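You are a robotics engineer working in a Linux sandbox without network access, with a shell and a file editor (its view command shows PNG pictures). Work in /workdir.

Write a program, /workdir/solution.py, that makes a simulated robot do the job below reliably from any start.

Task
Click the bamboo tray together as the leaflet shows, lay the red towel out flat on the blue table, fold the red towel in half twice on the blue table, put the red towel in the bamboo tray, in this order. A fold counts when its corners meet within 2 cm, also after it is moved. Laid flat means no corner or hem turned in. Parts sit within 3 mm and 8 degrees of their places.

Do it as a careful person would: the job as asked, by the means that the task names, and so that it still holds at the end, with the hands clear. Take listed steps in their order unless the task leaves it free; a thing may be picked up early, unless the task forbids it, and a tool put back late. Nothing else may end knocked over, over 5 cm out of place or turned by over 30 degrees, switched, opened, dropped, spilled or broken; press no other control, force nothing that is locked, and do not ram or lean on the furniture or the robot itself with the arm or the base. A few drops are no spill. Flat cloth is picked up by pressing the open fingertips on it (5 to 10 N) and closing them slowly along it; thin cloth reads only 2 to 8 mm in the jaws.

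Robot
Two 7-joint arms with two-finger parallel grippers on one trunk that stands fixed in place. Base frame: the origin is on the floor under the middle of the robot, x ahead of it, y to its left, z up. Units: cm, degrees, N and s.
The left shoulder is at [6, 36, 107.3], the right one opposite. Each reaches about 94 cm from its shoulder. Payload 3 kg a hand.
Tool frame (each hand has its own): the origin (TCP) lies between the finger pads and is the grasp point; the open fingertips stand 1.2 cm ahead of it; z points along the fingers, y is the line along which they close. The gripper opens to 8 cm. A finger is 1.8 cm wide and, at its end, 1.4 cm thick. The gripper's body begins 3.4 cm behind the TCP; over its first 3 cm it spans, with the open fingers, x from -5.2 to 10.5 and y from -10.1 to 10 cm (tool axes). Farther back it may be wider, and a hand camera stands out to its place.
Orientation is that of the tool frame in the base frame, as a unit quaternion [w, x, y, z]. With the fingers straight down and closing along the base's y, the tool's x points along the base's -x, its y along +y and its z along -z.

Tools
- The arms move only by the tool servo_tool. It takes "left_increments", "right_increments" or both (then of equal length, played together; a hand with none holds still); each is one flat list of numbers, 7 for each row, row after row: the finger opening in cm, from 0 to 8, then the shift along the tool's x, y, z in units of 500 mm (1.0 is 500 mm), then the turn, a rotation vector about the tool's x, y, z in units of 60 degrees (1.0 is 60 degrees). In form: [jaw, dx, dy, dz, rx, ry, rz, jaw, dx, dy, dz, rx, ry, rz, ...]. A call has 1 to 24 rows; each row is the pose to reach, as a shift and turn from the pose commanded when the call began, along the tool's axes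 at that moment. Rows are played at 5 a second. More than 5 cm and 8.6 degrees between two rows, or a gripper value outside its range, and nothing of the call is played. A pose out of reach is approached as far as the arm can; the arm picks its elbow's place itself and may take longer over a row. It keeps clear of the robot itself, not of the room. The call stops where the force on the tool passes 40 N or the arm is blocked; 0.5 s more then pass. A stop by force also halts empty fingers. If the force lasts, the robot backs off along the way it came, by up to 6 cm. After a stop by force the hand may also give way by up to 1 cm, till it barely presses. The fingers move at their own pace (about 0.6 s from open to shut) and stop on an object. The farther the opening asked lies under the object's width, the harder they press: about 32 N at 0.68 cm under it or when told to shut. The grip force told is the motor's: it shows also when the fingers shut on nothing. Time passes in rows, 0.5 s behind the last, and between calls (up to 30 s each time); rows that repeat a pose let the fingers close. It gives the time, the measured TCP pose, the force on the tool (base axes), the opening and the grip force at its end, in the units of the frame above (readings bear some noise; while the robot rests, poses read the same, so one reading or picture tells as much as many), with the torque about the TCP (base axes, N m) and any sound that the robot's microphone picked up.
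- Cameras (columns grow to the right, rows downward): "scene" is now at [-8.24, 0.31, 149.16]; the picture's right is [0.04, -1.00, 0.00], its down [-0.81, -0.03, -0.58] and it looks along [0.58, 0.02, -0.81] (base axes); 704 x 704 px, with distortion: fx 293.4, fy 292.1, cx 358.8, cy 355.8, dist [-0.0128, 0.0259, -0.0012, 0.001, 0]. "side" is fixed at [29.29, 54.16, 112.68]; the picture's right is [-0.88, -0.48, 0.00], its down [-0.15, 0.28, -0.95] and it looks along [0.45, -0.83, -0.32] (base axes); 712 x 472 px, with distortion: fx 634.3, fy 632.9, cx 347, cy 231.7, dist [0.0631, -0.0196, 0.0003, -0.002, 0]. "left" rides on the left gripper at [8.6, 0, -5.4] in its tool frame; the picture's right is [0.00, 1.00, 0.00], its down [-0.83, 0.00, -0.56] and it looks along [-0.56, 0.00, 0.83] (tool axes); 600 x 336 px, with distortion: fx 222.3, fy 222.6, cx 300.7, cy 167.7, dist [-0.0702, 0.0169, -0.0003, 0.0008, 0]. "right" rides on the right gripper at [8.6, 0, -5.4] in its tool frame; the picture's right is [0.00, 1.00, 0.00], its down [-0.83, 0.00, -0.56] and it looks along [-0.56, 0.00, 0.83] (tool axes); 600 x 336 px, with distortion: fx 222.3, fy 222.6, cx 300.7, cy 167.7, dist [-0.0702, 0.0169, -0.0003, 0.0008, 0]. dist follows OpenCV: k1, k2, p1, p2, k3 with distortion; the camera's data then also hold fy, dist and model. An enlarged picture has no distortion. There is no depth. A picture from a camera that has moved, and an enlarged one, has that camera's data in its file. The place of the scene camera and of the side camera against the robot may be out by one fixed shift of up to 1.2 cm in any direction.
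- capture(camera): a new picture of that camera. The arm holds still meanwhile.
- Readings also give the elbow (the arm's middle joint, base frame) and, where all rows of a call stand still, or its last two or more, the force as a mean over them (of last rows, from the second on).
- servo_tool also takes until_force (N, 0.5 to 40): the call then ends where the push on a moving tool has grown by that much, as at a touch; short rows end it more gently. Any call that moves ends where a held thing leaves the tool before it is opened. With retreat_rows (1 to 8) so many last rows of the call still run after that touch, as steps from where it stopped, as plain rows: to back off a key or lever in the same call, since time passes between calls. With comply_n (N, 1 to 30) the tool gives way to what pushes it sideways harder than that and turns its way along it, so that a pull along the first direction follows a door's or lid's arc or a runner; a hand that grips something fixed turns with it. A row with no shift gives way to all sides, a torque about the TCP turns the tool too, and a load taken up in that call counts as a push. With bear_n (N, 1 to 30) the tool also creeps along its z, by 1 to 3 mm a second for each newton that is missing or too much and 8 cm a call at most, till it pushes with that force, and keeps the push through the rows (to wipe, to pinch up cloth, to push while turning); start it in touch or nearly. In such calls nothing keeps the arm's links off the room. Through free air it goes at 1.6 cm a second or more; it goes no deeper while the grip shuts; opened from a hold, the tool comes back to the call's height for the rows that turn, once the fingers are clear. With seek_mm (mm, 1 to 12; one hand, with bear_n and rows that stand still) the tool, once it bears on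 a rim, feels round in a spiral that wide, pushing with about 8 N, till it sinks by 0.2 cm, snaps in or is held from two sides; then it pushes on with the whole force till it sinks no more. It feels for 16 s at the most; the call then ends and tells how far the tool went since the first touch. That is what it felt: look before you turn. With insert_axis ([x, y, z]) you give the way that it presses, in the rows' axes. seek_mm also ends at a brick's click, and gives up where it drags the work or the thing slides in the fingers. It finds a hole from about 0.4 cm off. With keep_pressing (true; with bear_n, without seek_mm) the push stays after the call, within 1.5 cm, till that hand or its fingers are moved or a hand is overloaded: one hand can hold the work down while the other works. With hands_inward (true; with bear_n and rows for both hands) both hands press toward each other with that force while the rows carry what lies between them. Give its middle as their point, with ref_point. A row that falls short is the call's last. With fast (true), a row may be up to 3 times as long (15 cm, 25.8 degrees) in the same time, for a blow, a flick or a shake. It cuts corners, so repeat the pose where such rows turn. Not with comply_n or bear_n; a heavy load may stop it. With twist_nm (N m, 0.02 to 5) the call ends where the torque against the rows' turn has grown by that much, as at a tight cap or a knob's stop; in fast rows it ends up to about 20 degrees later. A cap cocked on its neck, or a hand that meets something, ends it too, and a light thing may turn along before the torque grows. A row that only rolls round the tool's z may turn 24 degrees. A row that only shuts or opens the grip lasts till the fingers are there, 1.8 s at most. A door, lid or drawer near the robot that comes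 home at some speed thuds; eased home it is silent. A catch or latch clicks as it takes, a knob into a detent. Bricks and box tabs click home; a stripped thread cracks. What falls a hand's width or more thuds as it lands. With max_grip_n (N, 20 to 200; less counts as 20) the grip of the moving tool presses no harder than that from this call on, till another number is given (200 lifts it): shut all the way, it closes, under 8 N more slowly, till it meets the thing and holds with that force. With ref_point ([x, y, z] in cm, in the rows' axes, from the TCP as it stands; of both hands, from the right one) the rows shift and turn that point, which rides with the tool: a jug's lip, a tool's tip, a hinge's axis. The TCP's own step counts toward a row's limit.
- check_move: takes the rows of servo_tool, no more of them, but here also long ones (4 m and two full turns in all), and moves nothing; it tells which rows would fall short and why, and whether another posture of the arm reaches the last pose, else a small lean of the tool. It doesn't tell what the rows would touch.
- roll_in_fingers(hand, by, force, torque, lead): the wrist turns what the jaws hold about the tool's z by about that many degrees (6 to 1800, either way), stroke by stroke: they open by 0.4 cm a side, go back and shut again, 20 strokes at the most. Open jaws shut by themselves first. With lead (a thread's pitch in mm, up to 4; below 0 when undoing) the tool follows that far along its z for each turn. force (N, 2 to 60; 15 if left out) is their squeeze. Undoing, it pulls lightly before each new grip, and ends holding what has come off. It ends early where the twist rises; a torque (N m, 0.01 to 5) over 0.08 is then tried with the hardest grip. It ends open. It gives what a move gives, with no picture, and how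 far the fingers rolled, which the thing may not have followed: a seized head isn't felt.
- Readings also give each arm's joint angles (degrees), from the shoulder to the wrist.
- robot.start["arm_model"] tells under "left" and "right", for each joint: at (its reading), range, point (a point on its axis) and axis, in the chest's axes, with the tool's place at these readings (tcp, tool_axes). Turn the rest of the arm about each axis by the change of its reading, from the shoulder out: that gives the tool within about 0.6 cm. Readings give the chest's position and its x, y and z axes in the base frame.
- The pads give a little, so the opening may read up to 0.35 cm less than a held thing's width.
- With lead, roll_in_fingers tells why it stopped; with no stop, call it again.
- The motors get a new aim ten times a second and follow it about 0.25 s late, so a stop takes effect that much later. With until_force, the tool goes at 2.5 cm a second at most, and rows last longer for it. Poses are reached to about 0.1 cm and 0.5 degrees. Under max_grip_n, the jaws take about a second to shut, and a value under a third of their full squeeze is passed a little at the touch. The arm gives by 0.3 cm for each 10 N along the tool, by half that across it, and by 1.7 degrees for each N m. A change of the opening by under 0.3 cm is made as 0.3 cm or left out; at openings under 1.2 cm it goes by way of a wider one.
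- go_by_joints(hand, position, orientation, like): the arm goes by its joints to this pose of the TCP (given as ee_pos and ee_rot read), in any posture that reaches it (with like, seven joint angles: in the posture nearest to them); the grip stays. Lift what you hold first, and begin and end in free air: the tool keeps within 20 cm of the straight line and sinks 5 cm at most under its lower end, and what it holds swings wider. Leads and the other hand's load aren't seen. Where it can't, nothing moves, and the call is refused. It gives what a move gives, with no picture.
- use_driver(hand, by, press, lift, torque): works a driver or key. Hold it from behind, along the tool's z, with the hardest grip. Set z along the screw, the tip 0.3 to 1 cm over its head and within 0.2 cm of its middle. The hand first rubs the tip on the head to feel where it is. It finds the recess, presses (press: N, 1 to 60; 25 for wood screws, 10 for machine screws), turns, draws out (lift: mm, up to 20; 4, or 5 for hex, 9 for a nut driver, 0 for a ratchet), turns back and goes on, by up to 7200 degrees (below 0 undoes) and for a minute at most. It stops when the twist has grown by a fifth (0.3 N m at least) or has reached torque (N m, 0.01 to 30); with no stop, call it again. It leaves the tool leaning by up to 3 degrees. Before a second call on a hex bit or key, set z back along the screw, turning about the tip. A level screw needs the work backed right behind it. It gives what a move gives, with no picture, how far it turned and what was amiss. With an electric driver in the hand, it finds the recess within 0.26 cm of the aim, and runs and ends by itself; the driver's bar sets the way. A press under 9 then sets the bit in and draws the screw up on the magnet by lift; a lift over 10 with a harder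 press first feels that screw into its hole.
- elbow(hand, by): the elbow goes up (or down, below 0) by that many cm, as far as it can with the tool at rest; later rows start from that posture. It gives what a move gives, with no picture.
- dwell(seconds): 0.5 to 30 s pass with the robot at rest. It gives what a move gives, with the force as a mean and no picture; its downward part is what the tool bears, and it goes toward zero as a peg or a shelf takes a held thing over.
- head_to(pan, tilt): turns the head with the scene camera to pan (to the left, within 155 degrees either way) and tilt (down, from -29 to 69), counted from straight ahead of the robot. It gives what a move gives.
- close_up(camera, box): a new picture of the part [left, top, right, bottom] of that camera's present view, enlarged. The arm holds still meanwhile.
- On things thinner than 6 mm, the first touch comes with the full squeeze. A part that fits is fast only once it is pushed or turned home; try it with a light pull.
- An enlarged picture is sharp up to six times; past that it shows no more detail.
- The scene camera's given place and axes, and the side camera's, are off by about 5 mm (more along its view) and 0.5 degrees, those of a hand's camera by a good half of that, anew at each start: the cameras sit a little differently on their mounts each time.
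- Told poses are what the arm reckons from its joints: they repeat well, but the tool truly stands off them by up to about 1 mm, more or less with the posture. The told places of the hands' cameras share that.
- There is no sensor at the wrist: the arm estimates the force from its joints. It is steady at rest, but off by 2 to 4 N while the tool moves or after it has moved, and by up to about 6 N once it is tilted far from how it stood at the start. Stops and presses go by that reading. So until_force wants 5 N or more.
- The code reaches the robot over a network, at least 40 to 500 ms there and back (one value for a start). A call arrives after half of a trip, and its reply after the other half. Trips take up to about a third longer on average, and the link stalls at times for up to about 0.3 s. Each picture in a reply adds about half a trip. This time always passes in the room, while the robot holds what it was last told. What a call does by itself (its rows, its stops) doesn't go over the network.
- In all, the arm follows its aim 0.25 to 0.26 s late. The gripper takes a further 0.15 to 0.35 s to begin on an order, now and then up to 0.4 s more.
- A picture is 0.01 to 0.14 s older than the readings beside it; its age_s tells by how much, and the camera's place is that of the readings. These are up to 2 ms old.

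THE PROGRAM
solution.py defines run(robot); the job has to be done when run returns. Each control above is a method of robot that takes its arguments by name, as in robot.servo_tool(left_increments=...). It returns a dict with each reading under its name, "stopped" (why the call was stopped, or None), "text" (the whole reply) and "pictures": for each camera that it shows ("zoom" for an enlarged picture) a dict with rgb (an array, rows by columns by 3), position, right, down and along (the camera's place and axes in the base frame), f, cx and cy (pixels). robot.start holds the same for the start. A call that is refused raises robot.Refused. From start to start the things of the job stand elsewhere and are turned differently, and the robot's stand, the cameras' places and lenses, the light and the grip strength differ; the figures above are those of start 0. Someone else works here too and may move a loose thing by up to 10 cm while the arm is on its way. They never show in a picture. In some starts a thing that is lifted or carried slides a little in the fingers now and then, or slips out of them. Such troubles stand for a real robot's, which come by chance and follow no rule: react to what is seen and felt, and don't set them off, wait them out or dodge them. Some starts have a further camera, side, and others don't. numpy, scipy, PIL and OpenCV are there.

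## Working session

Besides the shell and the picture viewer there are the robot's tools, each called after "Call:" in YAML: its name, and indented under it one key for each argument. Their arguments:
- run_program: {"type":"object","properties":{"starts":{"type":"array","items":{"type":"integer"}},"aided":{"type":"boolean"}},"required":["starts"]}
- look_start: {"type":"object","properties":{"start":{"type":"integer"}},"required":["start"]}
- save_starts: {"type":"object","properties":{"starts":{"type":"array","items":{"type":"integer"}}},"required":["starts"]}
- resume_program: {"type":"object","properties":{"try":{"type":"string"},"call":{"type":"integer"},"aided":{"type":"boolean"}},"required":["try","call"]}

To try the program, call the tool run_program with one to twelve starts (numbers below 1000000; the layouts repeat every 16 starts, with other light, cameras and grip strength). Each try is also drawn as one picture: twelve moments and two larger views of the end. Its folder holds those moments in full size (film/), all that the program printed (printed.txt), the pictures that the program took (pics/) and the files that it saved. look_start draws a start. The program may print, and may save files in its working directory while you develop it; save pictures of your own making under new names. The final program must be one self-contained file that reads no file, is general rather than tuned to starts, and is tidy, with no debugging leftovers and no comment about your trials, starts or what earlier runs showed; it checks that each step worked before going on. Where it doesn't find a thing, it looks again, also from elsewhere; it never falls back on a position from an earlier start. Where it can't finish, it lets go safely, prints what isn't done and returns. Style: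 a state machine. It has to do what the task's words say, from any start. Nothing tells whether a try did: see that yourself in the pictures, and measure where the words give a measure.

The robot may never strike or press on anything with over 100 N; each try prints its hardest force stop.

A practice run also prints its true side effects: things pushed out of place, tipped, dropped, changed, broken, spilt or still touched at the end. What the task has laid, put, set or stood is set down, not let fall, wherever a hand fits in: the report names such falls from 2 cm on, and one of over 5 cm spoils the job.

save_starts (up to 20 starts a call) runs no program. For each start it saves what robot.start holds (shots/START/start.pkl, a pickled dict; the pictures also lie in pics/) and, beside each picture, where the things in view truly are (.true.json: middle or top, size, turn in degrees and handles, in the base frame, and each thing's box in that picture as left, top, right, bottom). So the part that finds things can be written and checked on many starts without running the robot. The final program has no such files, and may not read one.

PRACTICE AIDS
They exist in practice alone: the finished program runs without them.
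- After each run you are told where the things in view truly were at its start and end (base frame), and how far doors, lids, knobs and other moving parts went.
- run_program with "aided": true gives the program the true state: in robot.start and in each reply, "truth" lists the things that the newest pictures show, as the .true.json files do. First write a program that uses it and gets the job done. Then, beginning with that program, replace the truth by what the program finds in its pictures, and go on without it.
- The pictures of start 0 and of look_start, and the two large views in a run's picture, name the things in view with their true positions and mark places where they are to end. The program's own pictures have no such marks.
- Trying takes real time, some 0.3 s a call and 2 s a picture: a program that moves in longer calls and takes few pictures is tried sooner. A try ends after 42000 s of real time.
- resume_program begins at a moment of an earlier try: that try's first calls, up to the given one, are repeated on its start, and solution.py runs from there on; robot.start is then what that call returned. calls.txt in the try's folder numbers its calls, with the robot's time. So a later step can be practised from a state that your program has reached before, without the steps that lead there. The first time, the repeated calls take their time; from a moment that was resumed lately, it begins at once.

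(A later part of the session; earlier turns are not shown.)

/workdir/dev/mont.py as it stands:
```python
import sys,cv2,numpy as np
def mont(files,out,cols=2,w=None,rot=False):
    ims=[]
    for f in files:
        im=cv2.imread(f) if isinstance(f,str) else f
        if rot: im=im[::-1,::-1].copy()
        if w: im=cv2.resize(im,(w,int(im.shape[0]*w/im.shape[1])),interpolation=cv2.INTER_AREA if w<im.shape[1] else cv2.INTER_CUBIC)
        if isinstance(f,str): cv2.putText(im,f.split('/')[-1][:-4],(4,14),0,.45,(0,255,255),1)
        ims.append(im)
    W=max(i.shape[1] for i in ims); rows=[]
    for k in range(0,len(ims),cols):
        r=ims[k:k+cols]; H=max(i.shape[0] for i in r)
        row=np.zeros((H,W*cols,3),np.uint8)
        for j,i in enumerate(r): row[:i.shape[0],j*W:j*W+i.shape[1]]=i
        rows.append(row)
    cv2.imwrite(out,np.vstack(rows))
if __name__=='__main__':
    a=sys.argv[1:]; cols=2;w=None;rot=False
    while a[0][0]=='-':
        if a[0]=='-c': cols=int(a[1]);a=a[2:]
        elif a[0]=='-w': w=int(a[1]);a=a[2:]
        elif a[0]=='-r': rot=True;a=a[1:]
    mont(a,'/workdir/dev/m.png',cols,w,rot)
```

Call:
run_program:
  starts: [212,213,214,215,216,217,218,219,220,221,222,223]
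  aided: true

```text
start 212: the program ran to its end; ended at 24 s after 24 calls; force stops 0; side effects: none; picture: runs/013_start212/film.png
truly, at the start (base frame, cm): bamboo tray middle [60.1, -40.2, 75.7], turned 30.0 degrees; back board middle [67.3, -5.2, 76.6], turned -83.0 degrees; name block middle [72.2, -3.1, 76.1], turned -103.0 degrees; black side rail middle [46.3, -0.2, 74.8], turned -93.0 degrees; black side rail middle [57.2, -9.5, 74.8], turned 180.0 degrees; red towel middle [59.0, 20.0, 75.9], its own corners [[49.7, 30.1, 76.2], [51.1, 10.4, 74.1], [70.0, 12.7, 74.5], [70.1, 26.8, 74.1]], 23% lying open; blue table top [71.5, 0.0, 74.0], turned -90.0 degrees; bamboo tray top [60.1, -40.2, 74.6], turned 30.0 degrees; leaflet middle [92.3, 0.7, 87.3], turned -95.0 degrees
truly, at the end (base frame, cm): bamboo tray middle [60.1, -40.2, 75.7], turned 30.0 degrees; back board middle [67.3, -5.2, 76.6], turned -83.0 degrees; name block middle [72.2, -3.1, 76.1], turned -103.0 degrees; black side rail middle [46.3, -0.2, 74.8], turned -93.0 degrees; black side rail middle [57.2, -9.5, 74.8], turned 180.0 degrees; red towel middle [59.0, 20.0, 75.9], its own corners [[49.7, 30.1, 76.2], [51.1, 10.4, 74.1], [70.0, 12.7, 74.5], [70.1, 26.8, 74.1]], 23% lying open; blue table top [71.5, 0.0, 74.0], turned -90.0 degrees; bamboo tray top [60.1, -40.2, 74.6], turned 30.0 degrees

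start 213: the program ran to its end; ended at 28 s after 24 calls; force stops 0; side effects: none; picture: runs/013_start213/film.png
truly, at the start (base frame, cm): bamboo tray middle [57.3, -37.8, 75.7], turned 75.0 degrees; back board middle [73.8, -6.5, 76.6], turned -96.0 degrees; name block middle [67.5, -9.2, 76.1], turned -56.0 degrees; black side rail middle [49.1, -0.9, 74.8], turned -136.0 degrees; black side rail middle [54.4, -14.7, 74.8], turned 115.0 degrees; red towel middle [57.6, 24.2, 74.1], its own corners [[47.7, -5.0, 75.8], [81.3, 4.8, 75.2], [67.5, 52.7, 74.1], [33.5, 42.6, 73.8]], 100% lying open; blue table top [71.5, 0.0, 74.0], turned -90.0 degrees; bamboo tray top [57.3, -37.8, 74.6], turned 75.0 degrees; leaflet middle [91.1, 0.8, 87.3], turned -85.0 degrees
truly, at the end (base frame, cm): bamboo tray middle [57.3, -37.8, 75.7], turned 75.0 degrees; back board middle [73.8, -6.5, 76.6], turned -96.0 degrees; name block middle [67.5, -9.2, 76.1], turned -56.0 degrees; black side rail middle [49.1, -0.9, 74.8], turned -136.0 degrees; black side rail middle [54.4, -14.7, 74.8], turned 115.0 degrees; red towel middle [57.6, 24.2, 74.1], its own corners [[47.7, -5.0, 75.8], [81.3, 4.8, 75.2], [67.5, 52.7, 74.1], [33.5, 42.6, 73.8]], 100% lying open; blue table top [71.5, 0.0, 74.0], turned -90.0 degrees; bamboo tray top [57.3, -37.8, 74.6], turned 75.0 degrees

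start 214: the program ran to its end; ended at 25 s after 24 calls; force stops 0; side effects: none; picture: runs/013_start214/film.png
truly, at the start (base frame, cm): bamboo tray middle [71.5, -47.8, 75.7], turned 87.0 degrees; back board middle [75.6, -14.5, 76.6], turned -64.0 degrees; name block middle [59.4, -23.1, 76.1], turned -168.0 degrees; black side rail middle [68.0, 1.6, 74.8], turned -95.0 degrees; black side rail middle [59.7, -13.1, 74.8], turned 65.0 degrees; red towel middle [64.0, 15.1, 75.9], its own corners [[54.6, 25.2, 76.2], [56.1, 5.4, 74.1], [75.0, 7.8, 74.5], [75.1, 21.8, 74.1]], 23% lying open; blue table top [76.5, -5.0, 74.0], turned -90.0 degrees; bamboo tray top [71.5, -47.8, 74.6], turned 87.0 degrees; leaflet middle [92.9, 1.9, 87.3], turned -83.0 degrees
truly, at the end (base frame, cm): bamboo tray middle [71.5, -47.8, 75.7], turned 87.0 degrees; back board middle [75.6, -14.5, 76.6], turned -64.0 degrees; name block middle [59.4, -23.1, 76.1], turned -168.0 degrees; black side rail middle [68.0, 1.6, 74.8], turned -95.0 degrees; black side rail middle [59.7, -13.1, 74.8], turned 65.0 degrees; red towel middle [64.0, 15.1, 75.9], its own corners [[54.6, 25.2, 76.2], [56.1, 5.4, 74.1], [75.0, 7.8, 74.5], [75.1, 21.8, 74.1]], 23% lying open; blue table top [76.5, -5.0, 74.0], turned -90.0 degrees; bamboo tray top [71.5, -47.8, 74.6], turned 87.0 degrees

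start 215: the program ran to its end; ended at 29 s after 24 calls; force stops 0; side effects: none; picture: runs/013_start215/film.png
truly, at the start (base frame, cm): bamboo tray middle [56.5, -39.9, 75.7], turned 6.0 degrees; back board middle [71.9, -5.4, 76.6], turned -70.0 degrees; name block middle [62.8, -3.0, 76.1], turned 10.0 degrees; black side rail middle [57.9, -12.3, 74.8], turned -43.0 degrees; black side rail middle [48.9, 0.1, 74.8], turned -88.0 degrees; red towel middle [59.0, 15.1, 75.9], its own corners [[49.6, 25.2, 76.2], [51.1, 5.4, 74.1], [70.0, 7.7, 74.5], [70.1, 21.8, 74.1]], 23% lying open; blue table top [71.5, -5.0, 74.0], turned -90.0 degrees; bamboo tray top [56.5, -39.9, 74.6], turned 6.0 degrees; leaflet middle [89.6, -12.5, 87.3], turned -82.0 degrees
truly, at the end (base frame, cm): bamboo tray middle [56.5, -39.9, 75.7], turned 6.0 degrees; back board middle [71.9, -5.4, 76.6], turned -70.0 degrees; name block middle [62.8, -3.0, 76.1], turned 10.0 degrees; black side rail middle [57.9, -12.3, 74.8], turned -43.0 degrees; black side rail middle [48.9, 0.1, 74.8], turned -88.0 degrees; red towel middle [59.0, 15.1, 75.9], its own corners [[49.6, 25.2, 76.2], [51.1, 5.4, 74.1], [70.0, 7.7, 74.5], [70.1, 21.8, 74.1]], 23% lying open; blue table top [71.5, -5.0, 74.0], turned -90.0 degrees; bamboo tray top [56.5, -39.9, 74.6], turned 6.0 degrees

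start 216: the program ran to its end; ended at 25 s after 25 calls; force stops 0; side effects: none; picture: runs/013_start216/film.png
truly, at the start (base frame, cm): bamboo tray middle [63.9, -47.9, 75.7], turned -11.0 degrees; back board middle [70.4, -18.9, 76.6], turned -84.0 degrees; name block middle [79.3, -24.4, 76.1], turned 34.0 degrees; black side rail middle [43.3, -19.7, 74.8], turned 38.0 degrees; black side rail middle [61.4, -16.2, 74.8], turned 142.0 degrees; red towel middle [60.0, 10.6, 74.1], its own corners [[48.7, -18.4, 74.1], [82.8, -10.1, 74.1], [71.3, 38.5, 74.1], [36.8, 30.2, 74.1]], 100% lying open; blue table top [71.5, -15.0, 74.0], turned -90.0 degrees; bamboo tray top [63.9, -47.9, 74.6], turned -11.0 degrees
truly, at the end (base frame, cm): bamboo tray middle [63.9, -47.9, 75.7], turned -11.0 degrees; back board middle [70.4, -18.9, 76.6], turned -84.0 degrees; name block middle [79.3, -24.4, 76.1], turned 34.0 degrees; black side rail middle [43.3, -19.7, 74.8], turned 38.0 degrees; black side rail middle [61.4, -16.2, 74.8], turned 142.0 degrees; red towel middle [60.0, 10.6, 74.1], its own corners [[48.7, -18.4, 74.1], [82.8, -10.1, 74.1], [71.3, 38.5, 74.1], [36.8, 30.2, 74.1]], 100% lying open; blue table top [71.5, -15.0, 74.0], turned -90.0 degrees; bamboo tray top [63.9, -47.9, 74.6], turned -11.0 degrees

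start 217: the program ran to its end; ended at 37 s after 25 calls; force stops 0; side effects: none; picture: runs/013_start217/film.png
truly, at the start (base frame, cm): bamboo tray middle [68.0, -25.5, 75.7], turned -90.0 degrees; back board middle [76.1, 1.4, 76.6], turned -78.0 degrees; name block middle [71.3, -9.1, 76.1], turned -176.0 degrees; black side rail middle [64.1, 10.3, 74.8], turned 99.0 degrees; black side rail middle [51.6, -5.8, 75.7], turned -83.0 degrees; red towel middle [64.0, 25.0, 75.9], its own corners [[54.7, 35.1, 76.2], [56.1, 15.4, 74.1], [75.0, 17.7, 74.5], [75.1, 31.8, 74.1]], 23% lying open; blue table top [76.5, 5.0, 74.0], turned -90.0 degrees; bamboo tray top [68.0, -25.5, 74.6], turned -90.0 degrees
truly, at the end (base frame, cm): bamboo tray middle [68.0, -25.5, 75.7], turned -90.0 degrees; back board middle [76.1, 1.4, 76.6], turned -78.0 degrees; name block middle [71.3, -9.1, 76.1], turned -176.0 degrees; black side rail middle [64.1, 10.3, 74.8], turned 99.0 degrees; black side rail middle [51.6, -5.8, 75.7], turned -83.0 degrees; red towel middle [64.0, 25.0, 75.9], its own corners [[54.7, 35.1, 76.2], [56.1, 15.4, 74.1], [75.0, 17.7, 74.5], [75.1, 31.8, 74.1]], 23% lying open; blue table top [76.5, 5.0, 74.0], turned -90.0 degrees; bamboo tray top [68.0, -25.5, 74.6], turned -90.0 degrees; leaflet middle [91.2, 11.1, 87.3], turned -93.0 degrees

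start 218: the program ran to its end; ended at 28 s after 25 calls; force stops 0; side effects: none; picture: runs/013_start218/film.png
truly, at the start (base frame, cm): bamboo tray middle [61.8, -47.8, 75.7], turned 172.0 degrees; back board middle [72.8, -8.7, 76.6], turned -81.0 degrees; name block middle [80.6, -15.3, 76.1], turned 27.0 degrees; black side rail middle [53.4, -20.7, 74.8], turned -115.0 degrees; black side rail middle [58.3, -5.4, 74.8], turned 95.0 degrees; red towel middle [64.0, 10.1, 75.9], its own corners [[54.6, 20.2, 76.2], [56.1, 0.4, 74.1], [75.0, 2.7, 74.5], [75.1, 16.8, 74.1]], 23% lying open; blue table top [76.5, -10.0, 74.0], turned -90.0 degrees; bamboo tray top [61.8, -47.8, 74.6], turned 172.0 degrees
truly, at the end (base frame, cm): bamboo tray middle [61.8, -47.8, 75.7], turned 172.0 degrees; back board middle [72.8, -8.7, 76.6], turned -81.0 degrees; name block middle [80.6, -15.3, 76.1], turned 27.0 degrees; black side rail middle [53.4, -20.7, 74.8], turned -115.0 degrees; black side rail middle [58.3, -5.4, 74.8], turned 95.0 degrees; red towel middle [64.0, 10.1, 75.9], its own corners [[54.6, 20.2, 76.2], [56.1, 0.4, 74.1], [75.0, 2.7, 74.5], [75.1, 16.8, 74.1]], 23% lying open; blue table top [76.5, -10.0, 74.0], turned -90.0 degrees; bamboo tray top [61.8, -47.8, 74.6], turned 172.0 degrees

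start 219: the program ran to its end; ended at 26 s after 25 calls; force stops 0; side effects: none; picture: runs/013_start219/film.png
truly, at the start (base frame, cm): bamboo tray middle [62.7, -31.3, 75.7], turned 179.0 degrees; back board middle [76.5, 0.2, 76.6], turned -80.0 degrees; name block middle [84.3, -12.3, 76.1], turned 156.0 degrees; black side rail middle [63.3, -7.7, 74.8], turned -103.0 degrees; black side rail middle [58.7, 2.6, 74.8], turned -69.0 degrees; red towel middle [64.0, 20.1, 75.9], its own corners [[54.6, 30.2, 76.2], [56.1, 10.4, 74.1], [75.0, 12.7, 74.5], [75.1, 26.8, 74.1]], 23% lying open; blue table top [76.5, 0.0, 74.0], turned -90.0 degrees; bamboo tray top [62.7, -31.3, 74.6], turned 179.0 degrees
truly, at the end (base frame, cm): bamboo tray middle [62.7, -31.3, 75.7], turned 179.0 degrees; back board middle [76.5, 0.2, 76.6], turned -80.0 degrees; name block middle [84.3, -12.3, 76.1], turned 156.0 degrees; black side rail middle [63.3, -7.7, 74.8], turned -103.0 degrees; black side rail middle [58.7, 2.6, 74.8], turned -69.0 degrees; red towel middle [64.0, 20.1, 75.9], its own corners [[54.6, 30.2, 76.2], [56.1, 10.4, 74.1], [75.0, 12.7, 74.5], [75.1, 26.8, 74.1]], 23% lying open; blue table top [76.5, 0.0, 74.0], turned -90.0 degrees; bamboo tray top [62.7, -31.3, 74.6], turned 179.0 degrees

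start 220: the program ran to its end; ended at 25 s after 24 calls; force stops 0; side effects: none; picture: runs/013_start220/film.png
truly, at the start (base frame, cm): bamboo tray middle [65.8, -38.8, 75.7], turned 168.0 degrees; back board middle [78.6, -11.7, 76.6], turned -56.0 degrees; name block middle [48.2, 6.2, 76.1], turned -33.0 degrees; black side rail middle [64.0, 1.1, 74.8], turned 69.0 degrees; black side rail middle [62.1, -9.8, 74.8], turned -104.0 degrees; red towel middle [65.4, 23.8, 74.2], its own corners [[56.3, -5.3, 74.1], [89.8, 4.9, 74.1], [74.6, 52.5, 74.1], [40.9, 41.7, 74.1]], 100% lying open; blue table top [76.5, 0.0, 74.0], turned -90.0 degrees; bamboo tray top [65.8, -38.8, 74.6], turned 168.0 degrees
truly, at the end (base frame, cm): bamboo tray middle [65.8, -38.8, 75.7], turned 168.0 degrees; back board middle [78.6, -11.7, 76.6], turned -56.0 degrees; name block middle [48.2, 6.2, 76.1], turned -33.0 degrees; black side rail middle [64.0, 1.1, 74.8], turned 69.0 degrees; black side rail middle [62.1, -9.8, 74.8], turned -104.0 degrees; red towel middle [65.4, 23.8, 74.2], its own corners [[56.3, -5.3, 74.1], [89.8, 4.9, 74.1], [74.6, 52.5, 74.1], [40.9, 41.7, 74.1]], 100% lying open; blue table top [76.5, 0.0, 74.0], turned -90.0 degrees; bamboo tray top [65.8, -38.8, 74.6], turned 168.0 degrees

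start 221: the program ran to its end; ended at 27 s after 25 calls; force stops 0; side effects: none; picture: runs/013_start221/film.png
truly, at the start (base frame, cm): bamboo tray middle [68.3, -33.5, 75.7], turned -17.0 degrees; back board middle [77.5, -0.6, 76.6], turned -86.0 degrees; name block middle [74.1, 3.6, 76.1], turned 92.0 degrees; black side rail middle [56.3, 10.6, 74.8], turned -84.0 degrees; black side rail middle [56.9, -6.3, 74.8], turned -111.0 degrees; red towel middle [64.0, 25.1, 75.9], its own corners [[54.6, 35.2, 76.2], [56.1, 15.4, 74.1], [75.0, 17.8, 74.5], [75.1, 31.8, 74.1]], 23% lying open; blue table top [76.5, 5.0, 74.0], turned -90.0 degrees; bamboo tray top [68.3, -33.5, 74.6], turned -17.0 degrees; leaflet middle [90.5, 8.6, 87.3], turned -91.0 degrees
truly, at the end (base frame, cm): bamboo tray middle [68.3, -33.5, 75.7], turned -17.0 degrees; back board middle [77.5, -0.6, 76.6], turned -86.0 degrees; name block middle [74.1, 3.6, 76.1], turned 92.0 degrees; black side rail middle [56.3, 10.6, 74.8], turned -84.0 degrees; black side rail middle [56.9, -6.3, 74.8], turned -111.0 degrees; red towel middle [64.0, 25.1, 75.9], its own corners [[54.6, 35.2, 76.2], [56.1, 15.4, 74.1], [75.0, 17.8, 74.5], [75.1, 31.8, 74.1]], 23% lying open; blue table top [76.5, 5.0, 74.0], turned -90.0 degrees; bamboo tray top [68.3, -33.5, 74.6], turned -17.0 degrees; leaflet middle [90.5, 8.6, 87.3], turned -91.0 degrees

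start 222: the program ran to its end; ended at 24 s after 25 calls; force stops 0; side effects: none; picture: runs/013_start222/film.png
truly, at the start (base frame, cm): bamboo tray middle [75.2, -42.1, 75.7], turned 173.0 degrees; back board middle [83.8, -10.7, 76.6], turned -94.0 degrees; name block middle [72.6, -15.4, 76.1], turned 92.0 degrees; black side rail middle [58.5, -4.8, 74.8], turned 95.0 degrees; black side rail middle [61.2, -18.7, 74.8], turned -97.0 degrees; red towel middle [66.2, 19.3, 74.1], its own corners [[42.5, 3.4, 69.2], [71.2, -10.8, 74.1], [92.2, 34.5, 74.1], [59.8, 49.0, 74.1]], 100% lying open; blue table top [81.5, -5.0, 74.0], turned -90.0 degrees; bamboo tray top [75.2, -42.1, 74.6], turned 173.0 degrees; leaflet middle [99.9, -0.9, 87.3], turned -91.0 degrees
truly, at the end (base frame, cm): bamboo tray middle [75.2, -42.1, 75.7], turned 173.0 degrees; back board middle [83.8, -10.7, 76.6], turned -94.0 degrees; name block middle [72.6, -15.4, 76.1], turned 92.0 degrees; black side rail middle [58.5, -4.8, 74.8], turned 95.0 degrees; black side rail middle [61.2, -18.7, 74.8], turned -97.0 degrees; red towel middle [66.2, 19.3, 74.1], its own corners [[42.5, 3.4, 69.2], [71.2, -10.8, 74.1], [92.2, 34.5, 74.1], [59.8, 49.0, 74.1]], 100% lying open; blue table top [81.5, -5.0, 74.0], turned -90.0 degrees; bamboo tray top [75.2, -42.1, 74.6], turned 173.0 degrees

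start 223: the program ran to its end; ended at 26 s after 24 calls; force stops 0; side effects: none; picture: runs/013_start223/film.png
truly, at the start (base frame, cm): bamboo tray middle [67.3, -50.4, 75.7], turned -105.0 degrees; back board middle [76.5, -15.4, 76.6], turned -115.0 degrees; name block middle [62.4, -28.2, 76.1], turned 123.0 degrees; black side rail middle [52.8, -10.1, 74.8], turned 79.0 degrees; black side rail middle [48.9, -25.7, 74.8], turned 131.0 degrees; red towel middle [64.0, 5.1, 75.9], its own corners [[54.6, 15.2, 76.2], [56.1, -4.6, 74.1], [75.0, -2.3, 74.5], [75.1, 11.8, 74.1]], 23% lying open; blue table top [76.5, -15.0, 74.0], turned -90.0 degrees; bamboo tray top [67.3, -50.4, 74.6], turned -105.0 degrees
truly, at the end (base frame, cm): bamboo tray middle [67.3, -50.4, 75.7], turned -105.0 degrees; back board middle [76.5, -15.4, 76.6], turned -115.0 degrees; name block middle [62.4, -28.2, 76.1], turned 123.0 degrees; black side rail middle [52.8, -10.1, 74.8], turned 79.0 degrees; black side rail middle [48.9, -25.7, 74.8], turned 131.0 degrees; red towel middle [64.0, 5.1, 75.9], its own corners [[54.6, 15.2, 76.2], [56.1, -4.6, 74.1], [75.0, -2.3, 74.5], [75.1, 11.8, 74.1]], 23% lying open; blue table top [76.5, -15.0, 74.0], turned -90.0 degrees; bamboo tray top [67.3, -50.4, 74.6], turned -105.0 degrees
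```

```bash
cd /workdir/dev; cat > data.py <<'E'
import pickle,glob,cv2,numpy as np
def load(i):
    D,T=pickle.load(open(glob.glob(f'/workdir/runs/01[23]_start{i}/data.pkl')[0],'rb'))
    for z in D.values(): z['rgb']=cv2.imdecode(z['rgb'],1)
    return D,T
IDS=list(range(200,224))
E
python - <<'E'
from data import *
from mont import mont
mont([load(i)[0]['parts']['rgb'][130:600,:,::-1].copy() for i in range(200,216)],'m.png',4,480)
E
```

```text
(no output)
```

View /workdir/dev/m.png

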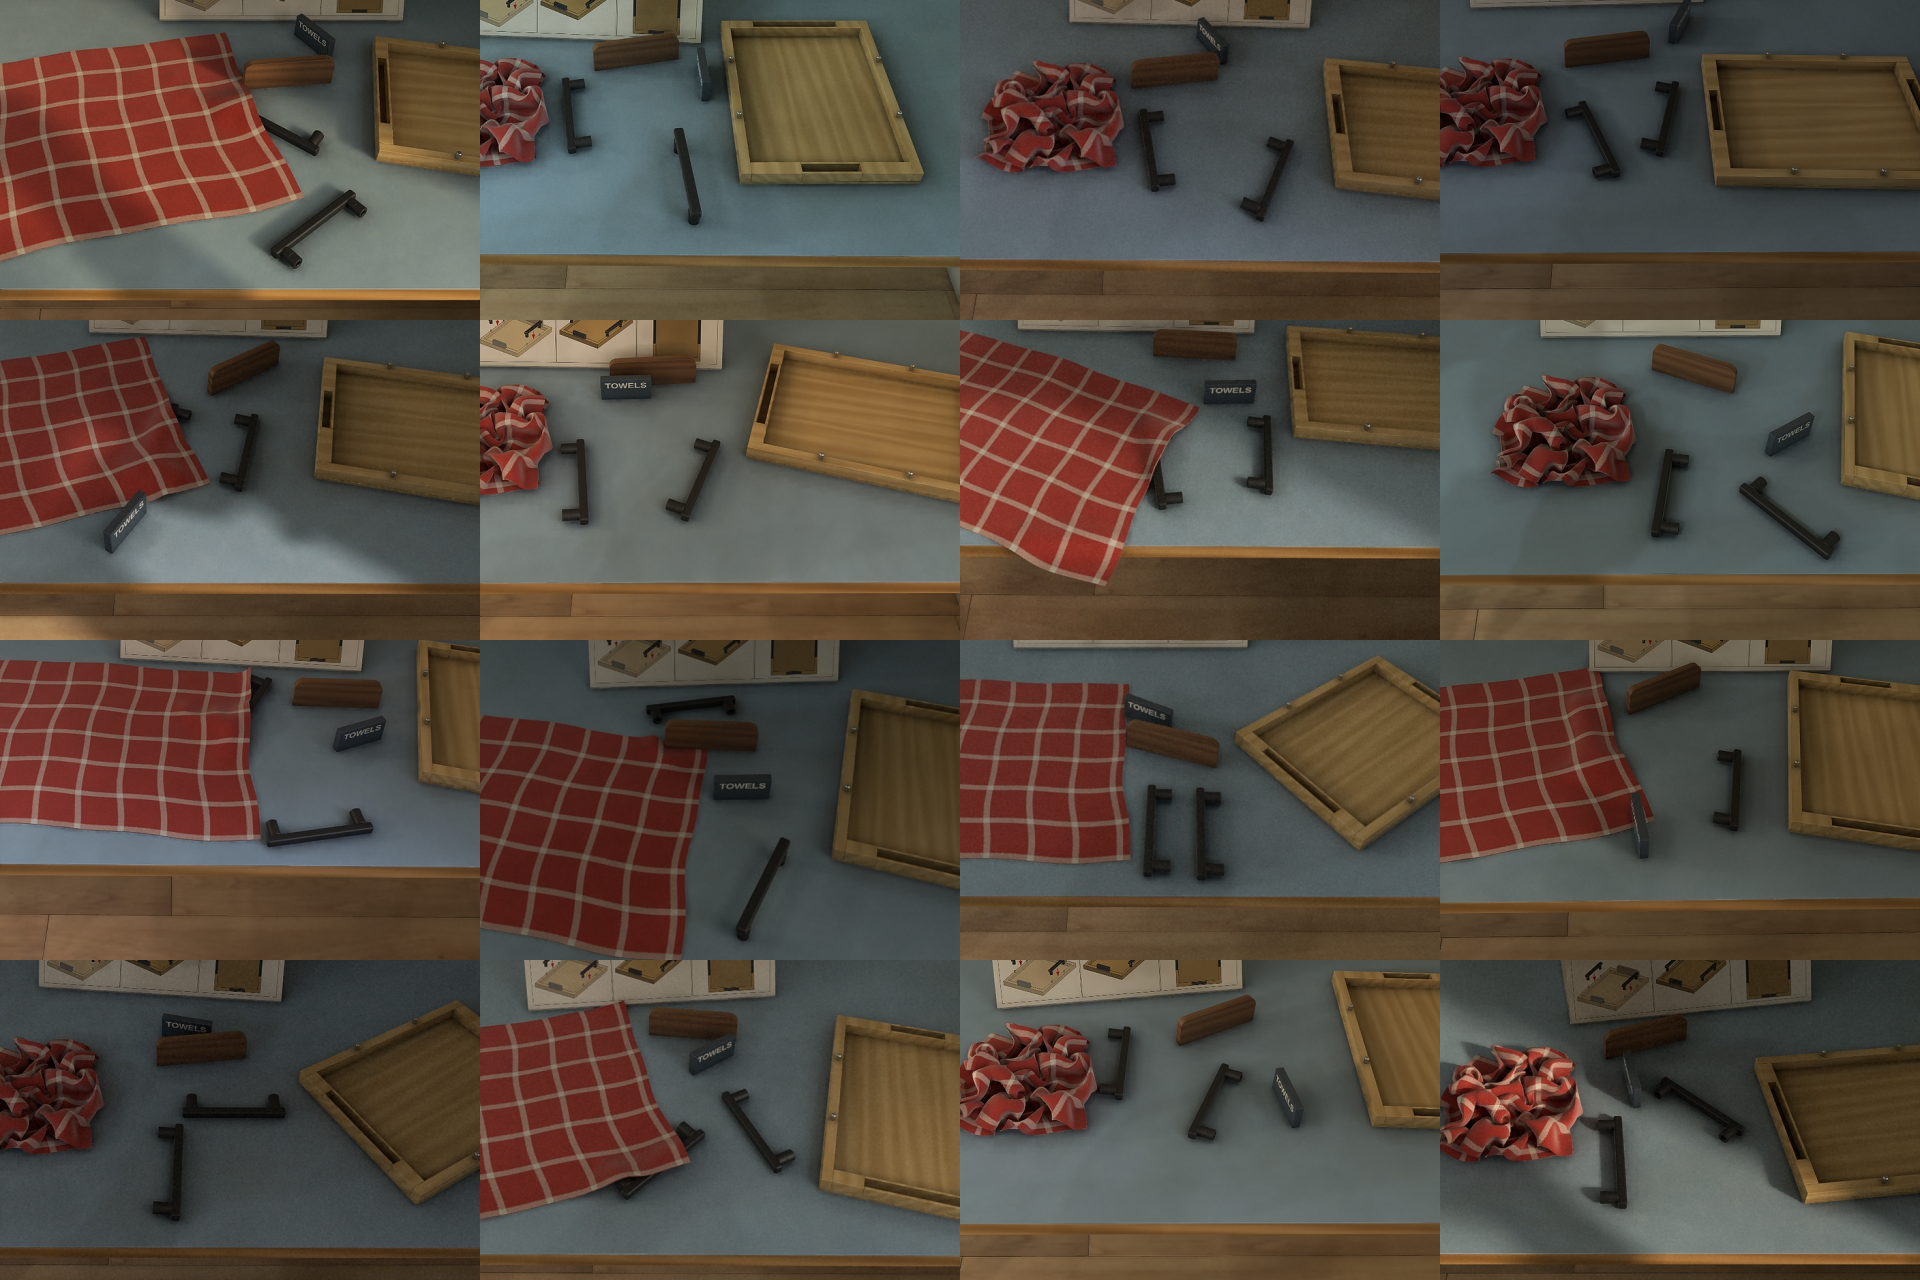

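```bash
cd /workdir/dev; python - <<'E'
from data import *
from mont import mont
ims=[]
for i in (201,203,212,215):
    D=load(i)[0]; ims+=[D[k]['rgb'][...,::-1].copy() for k in('zone','hover0','hover3','tray0')]
mont(ims,'m.png',4,450)
E
```

```text
(no output)
```

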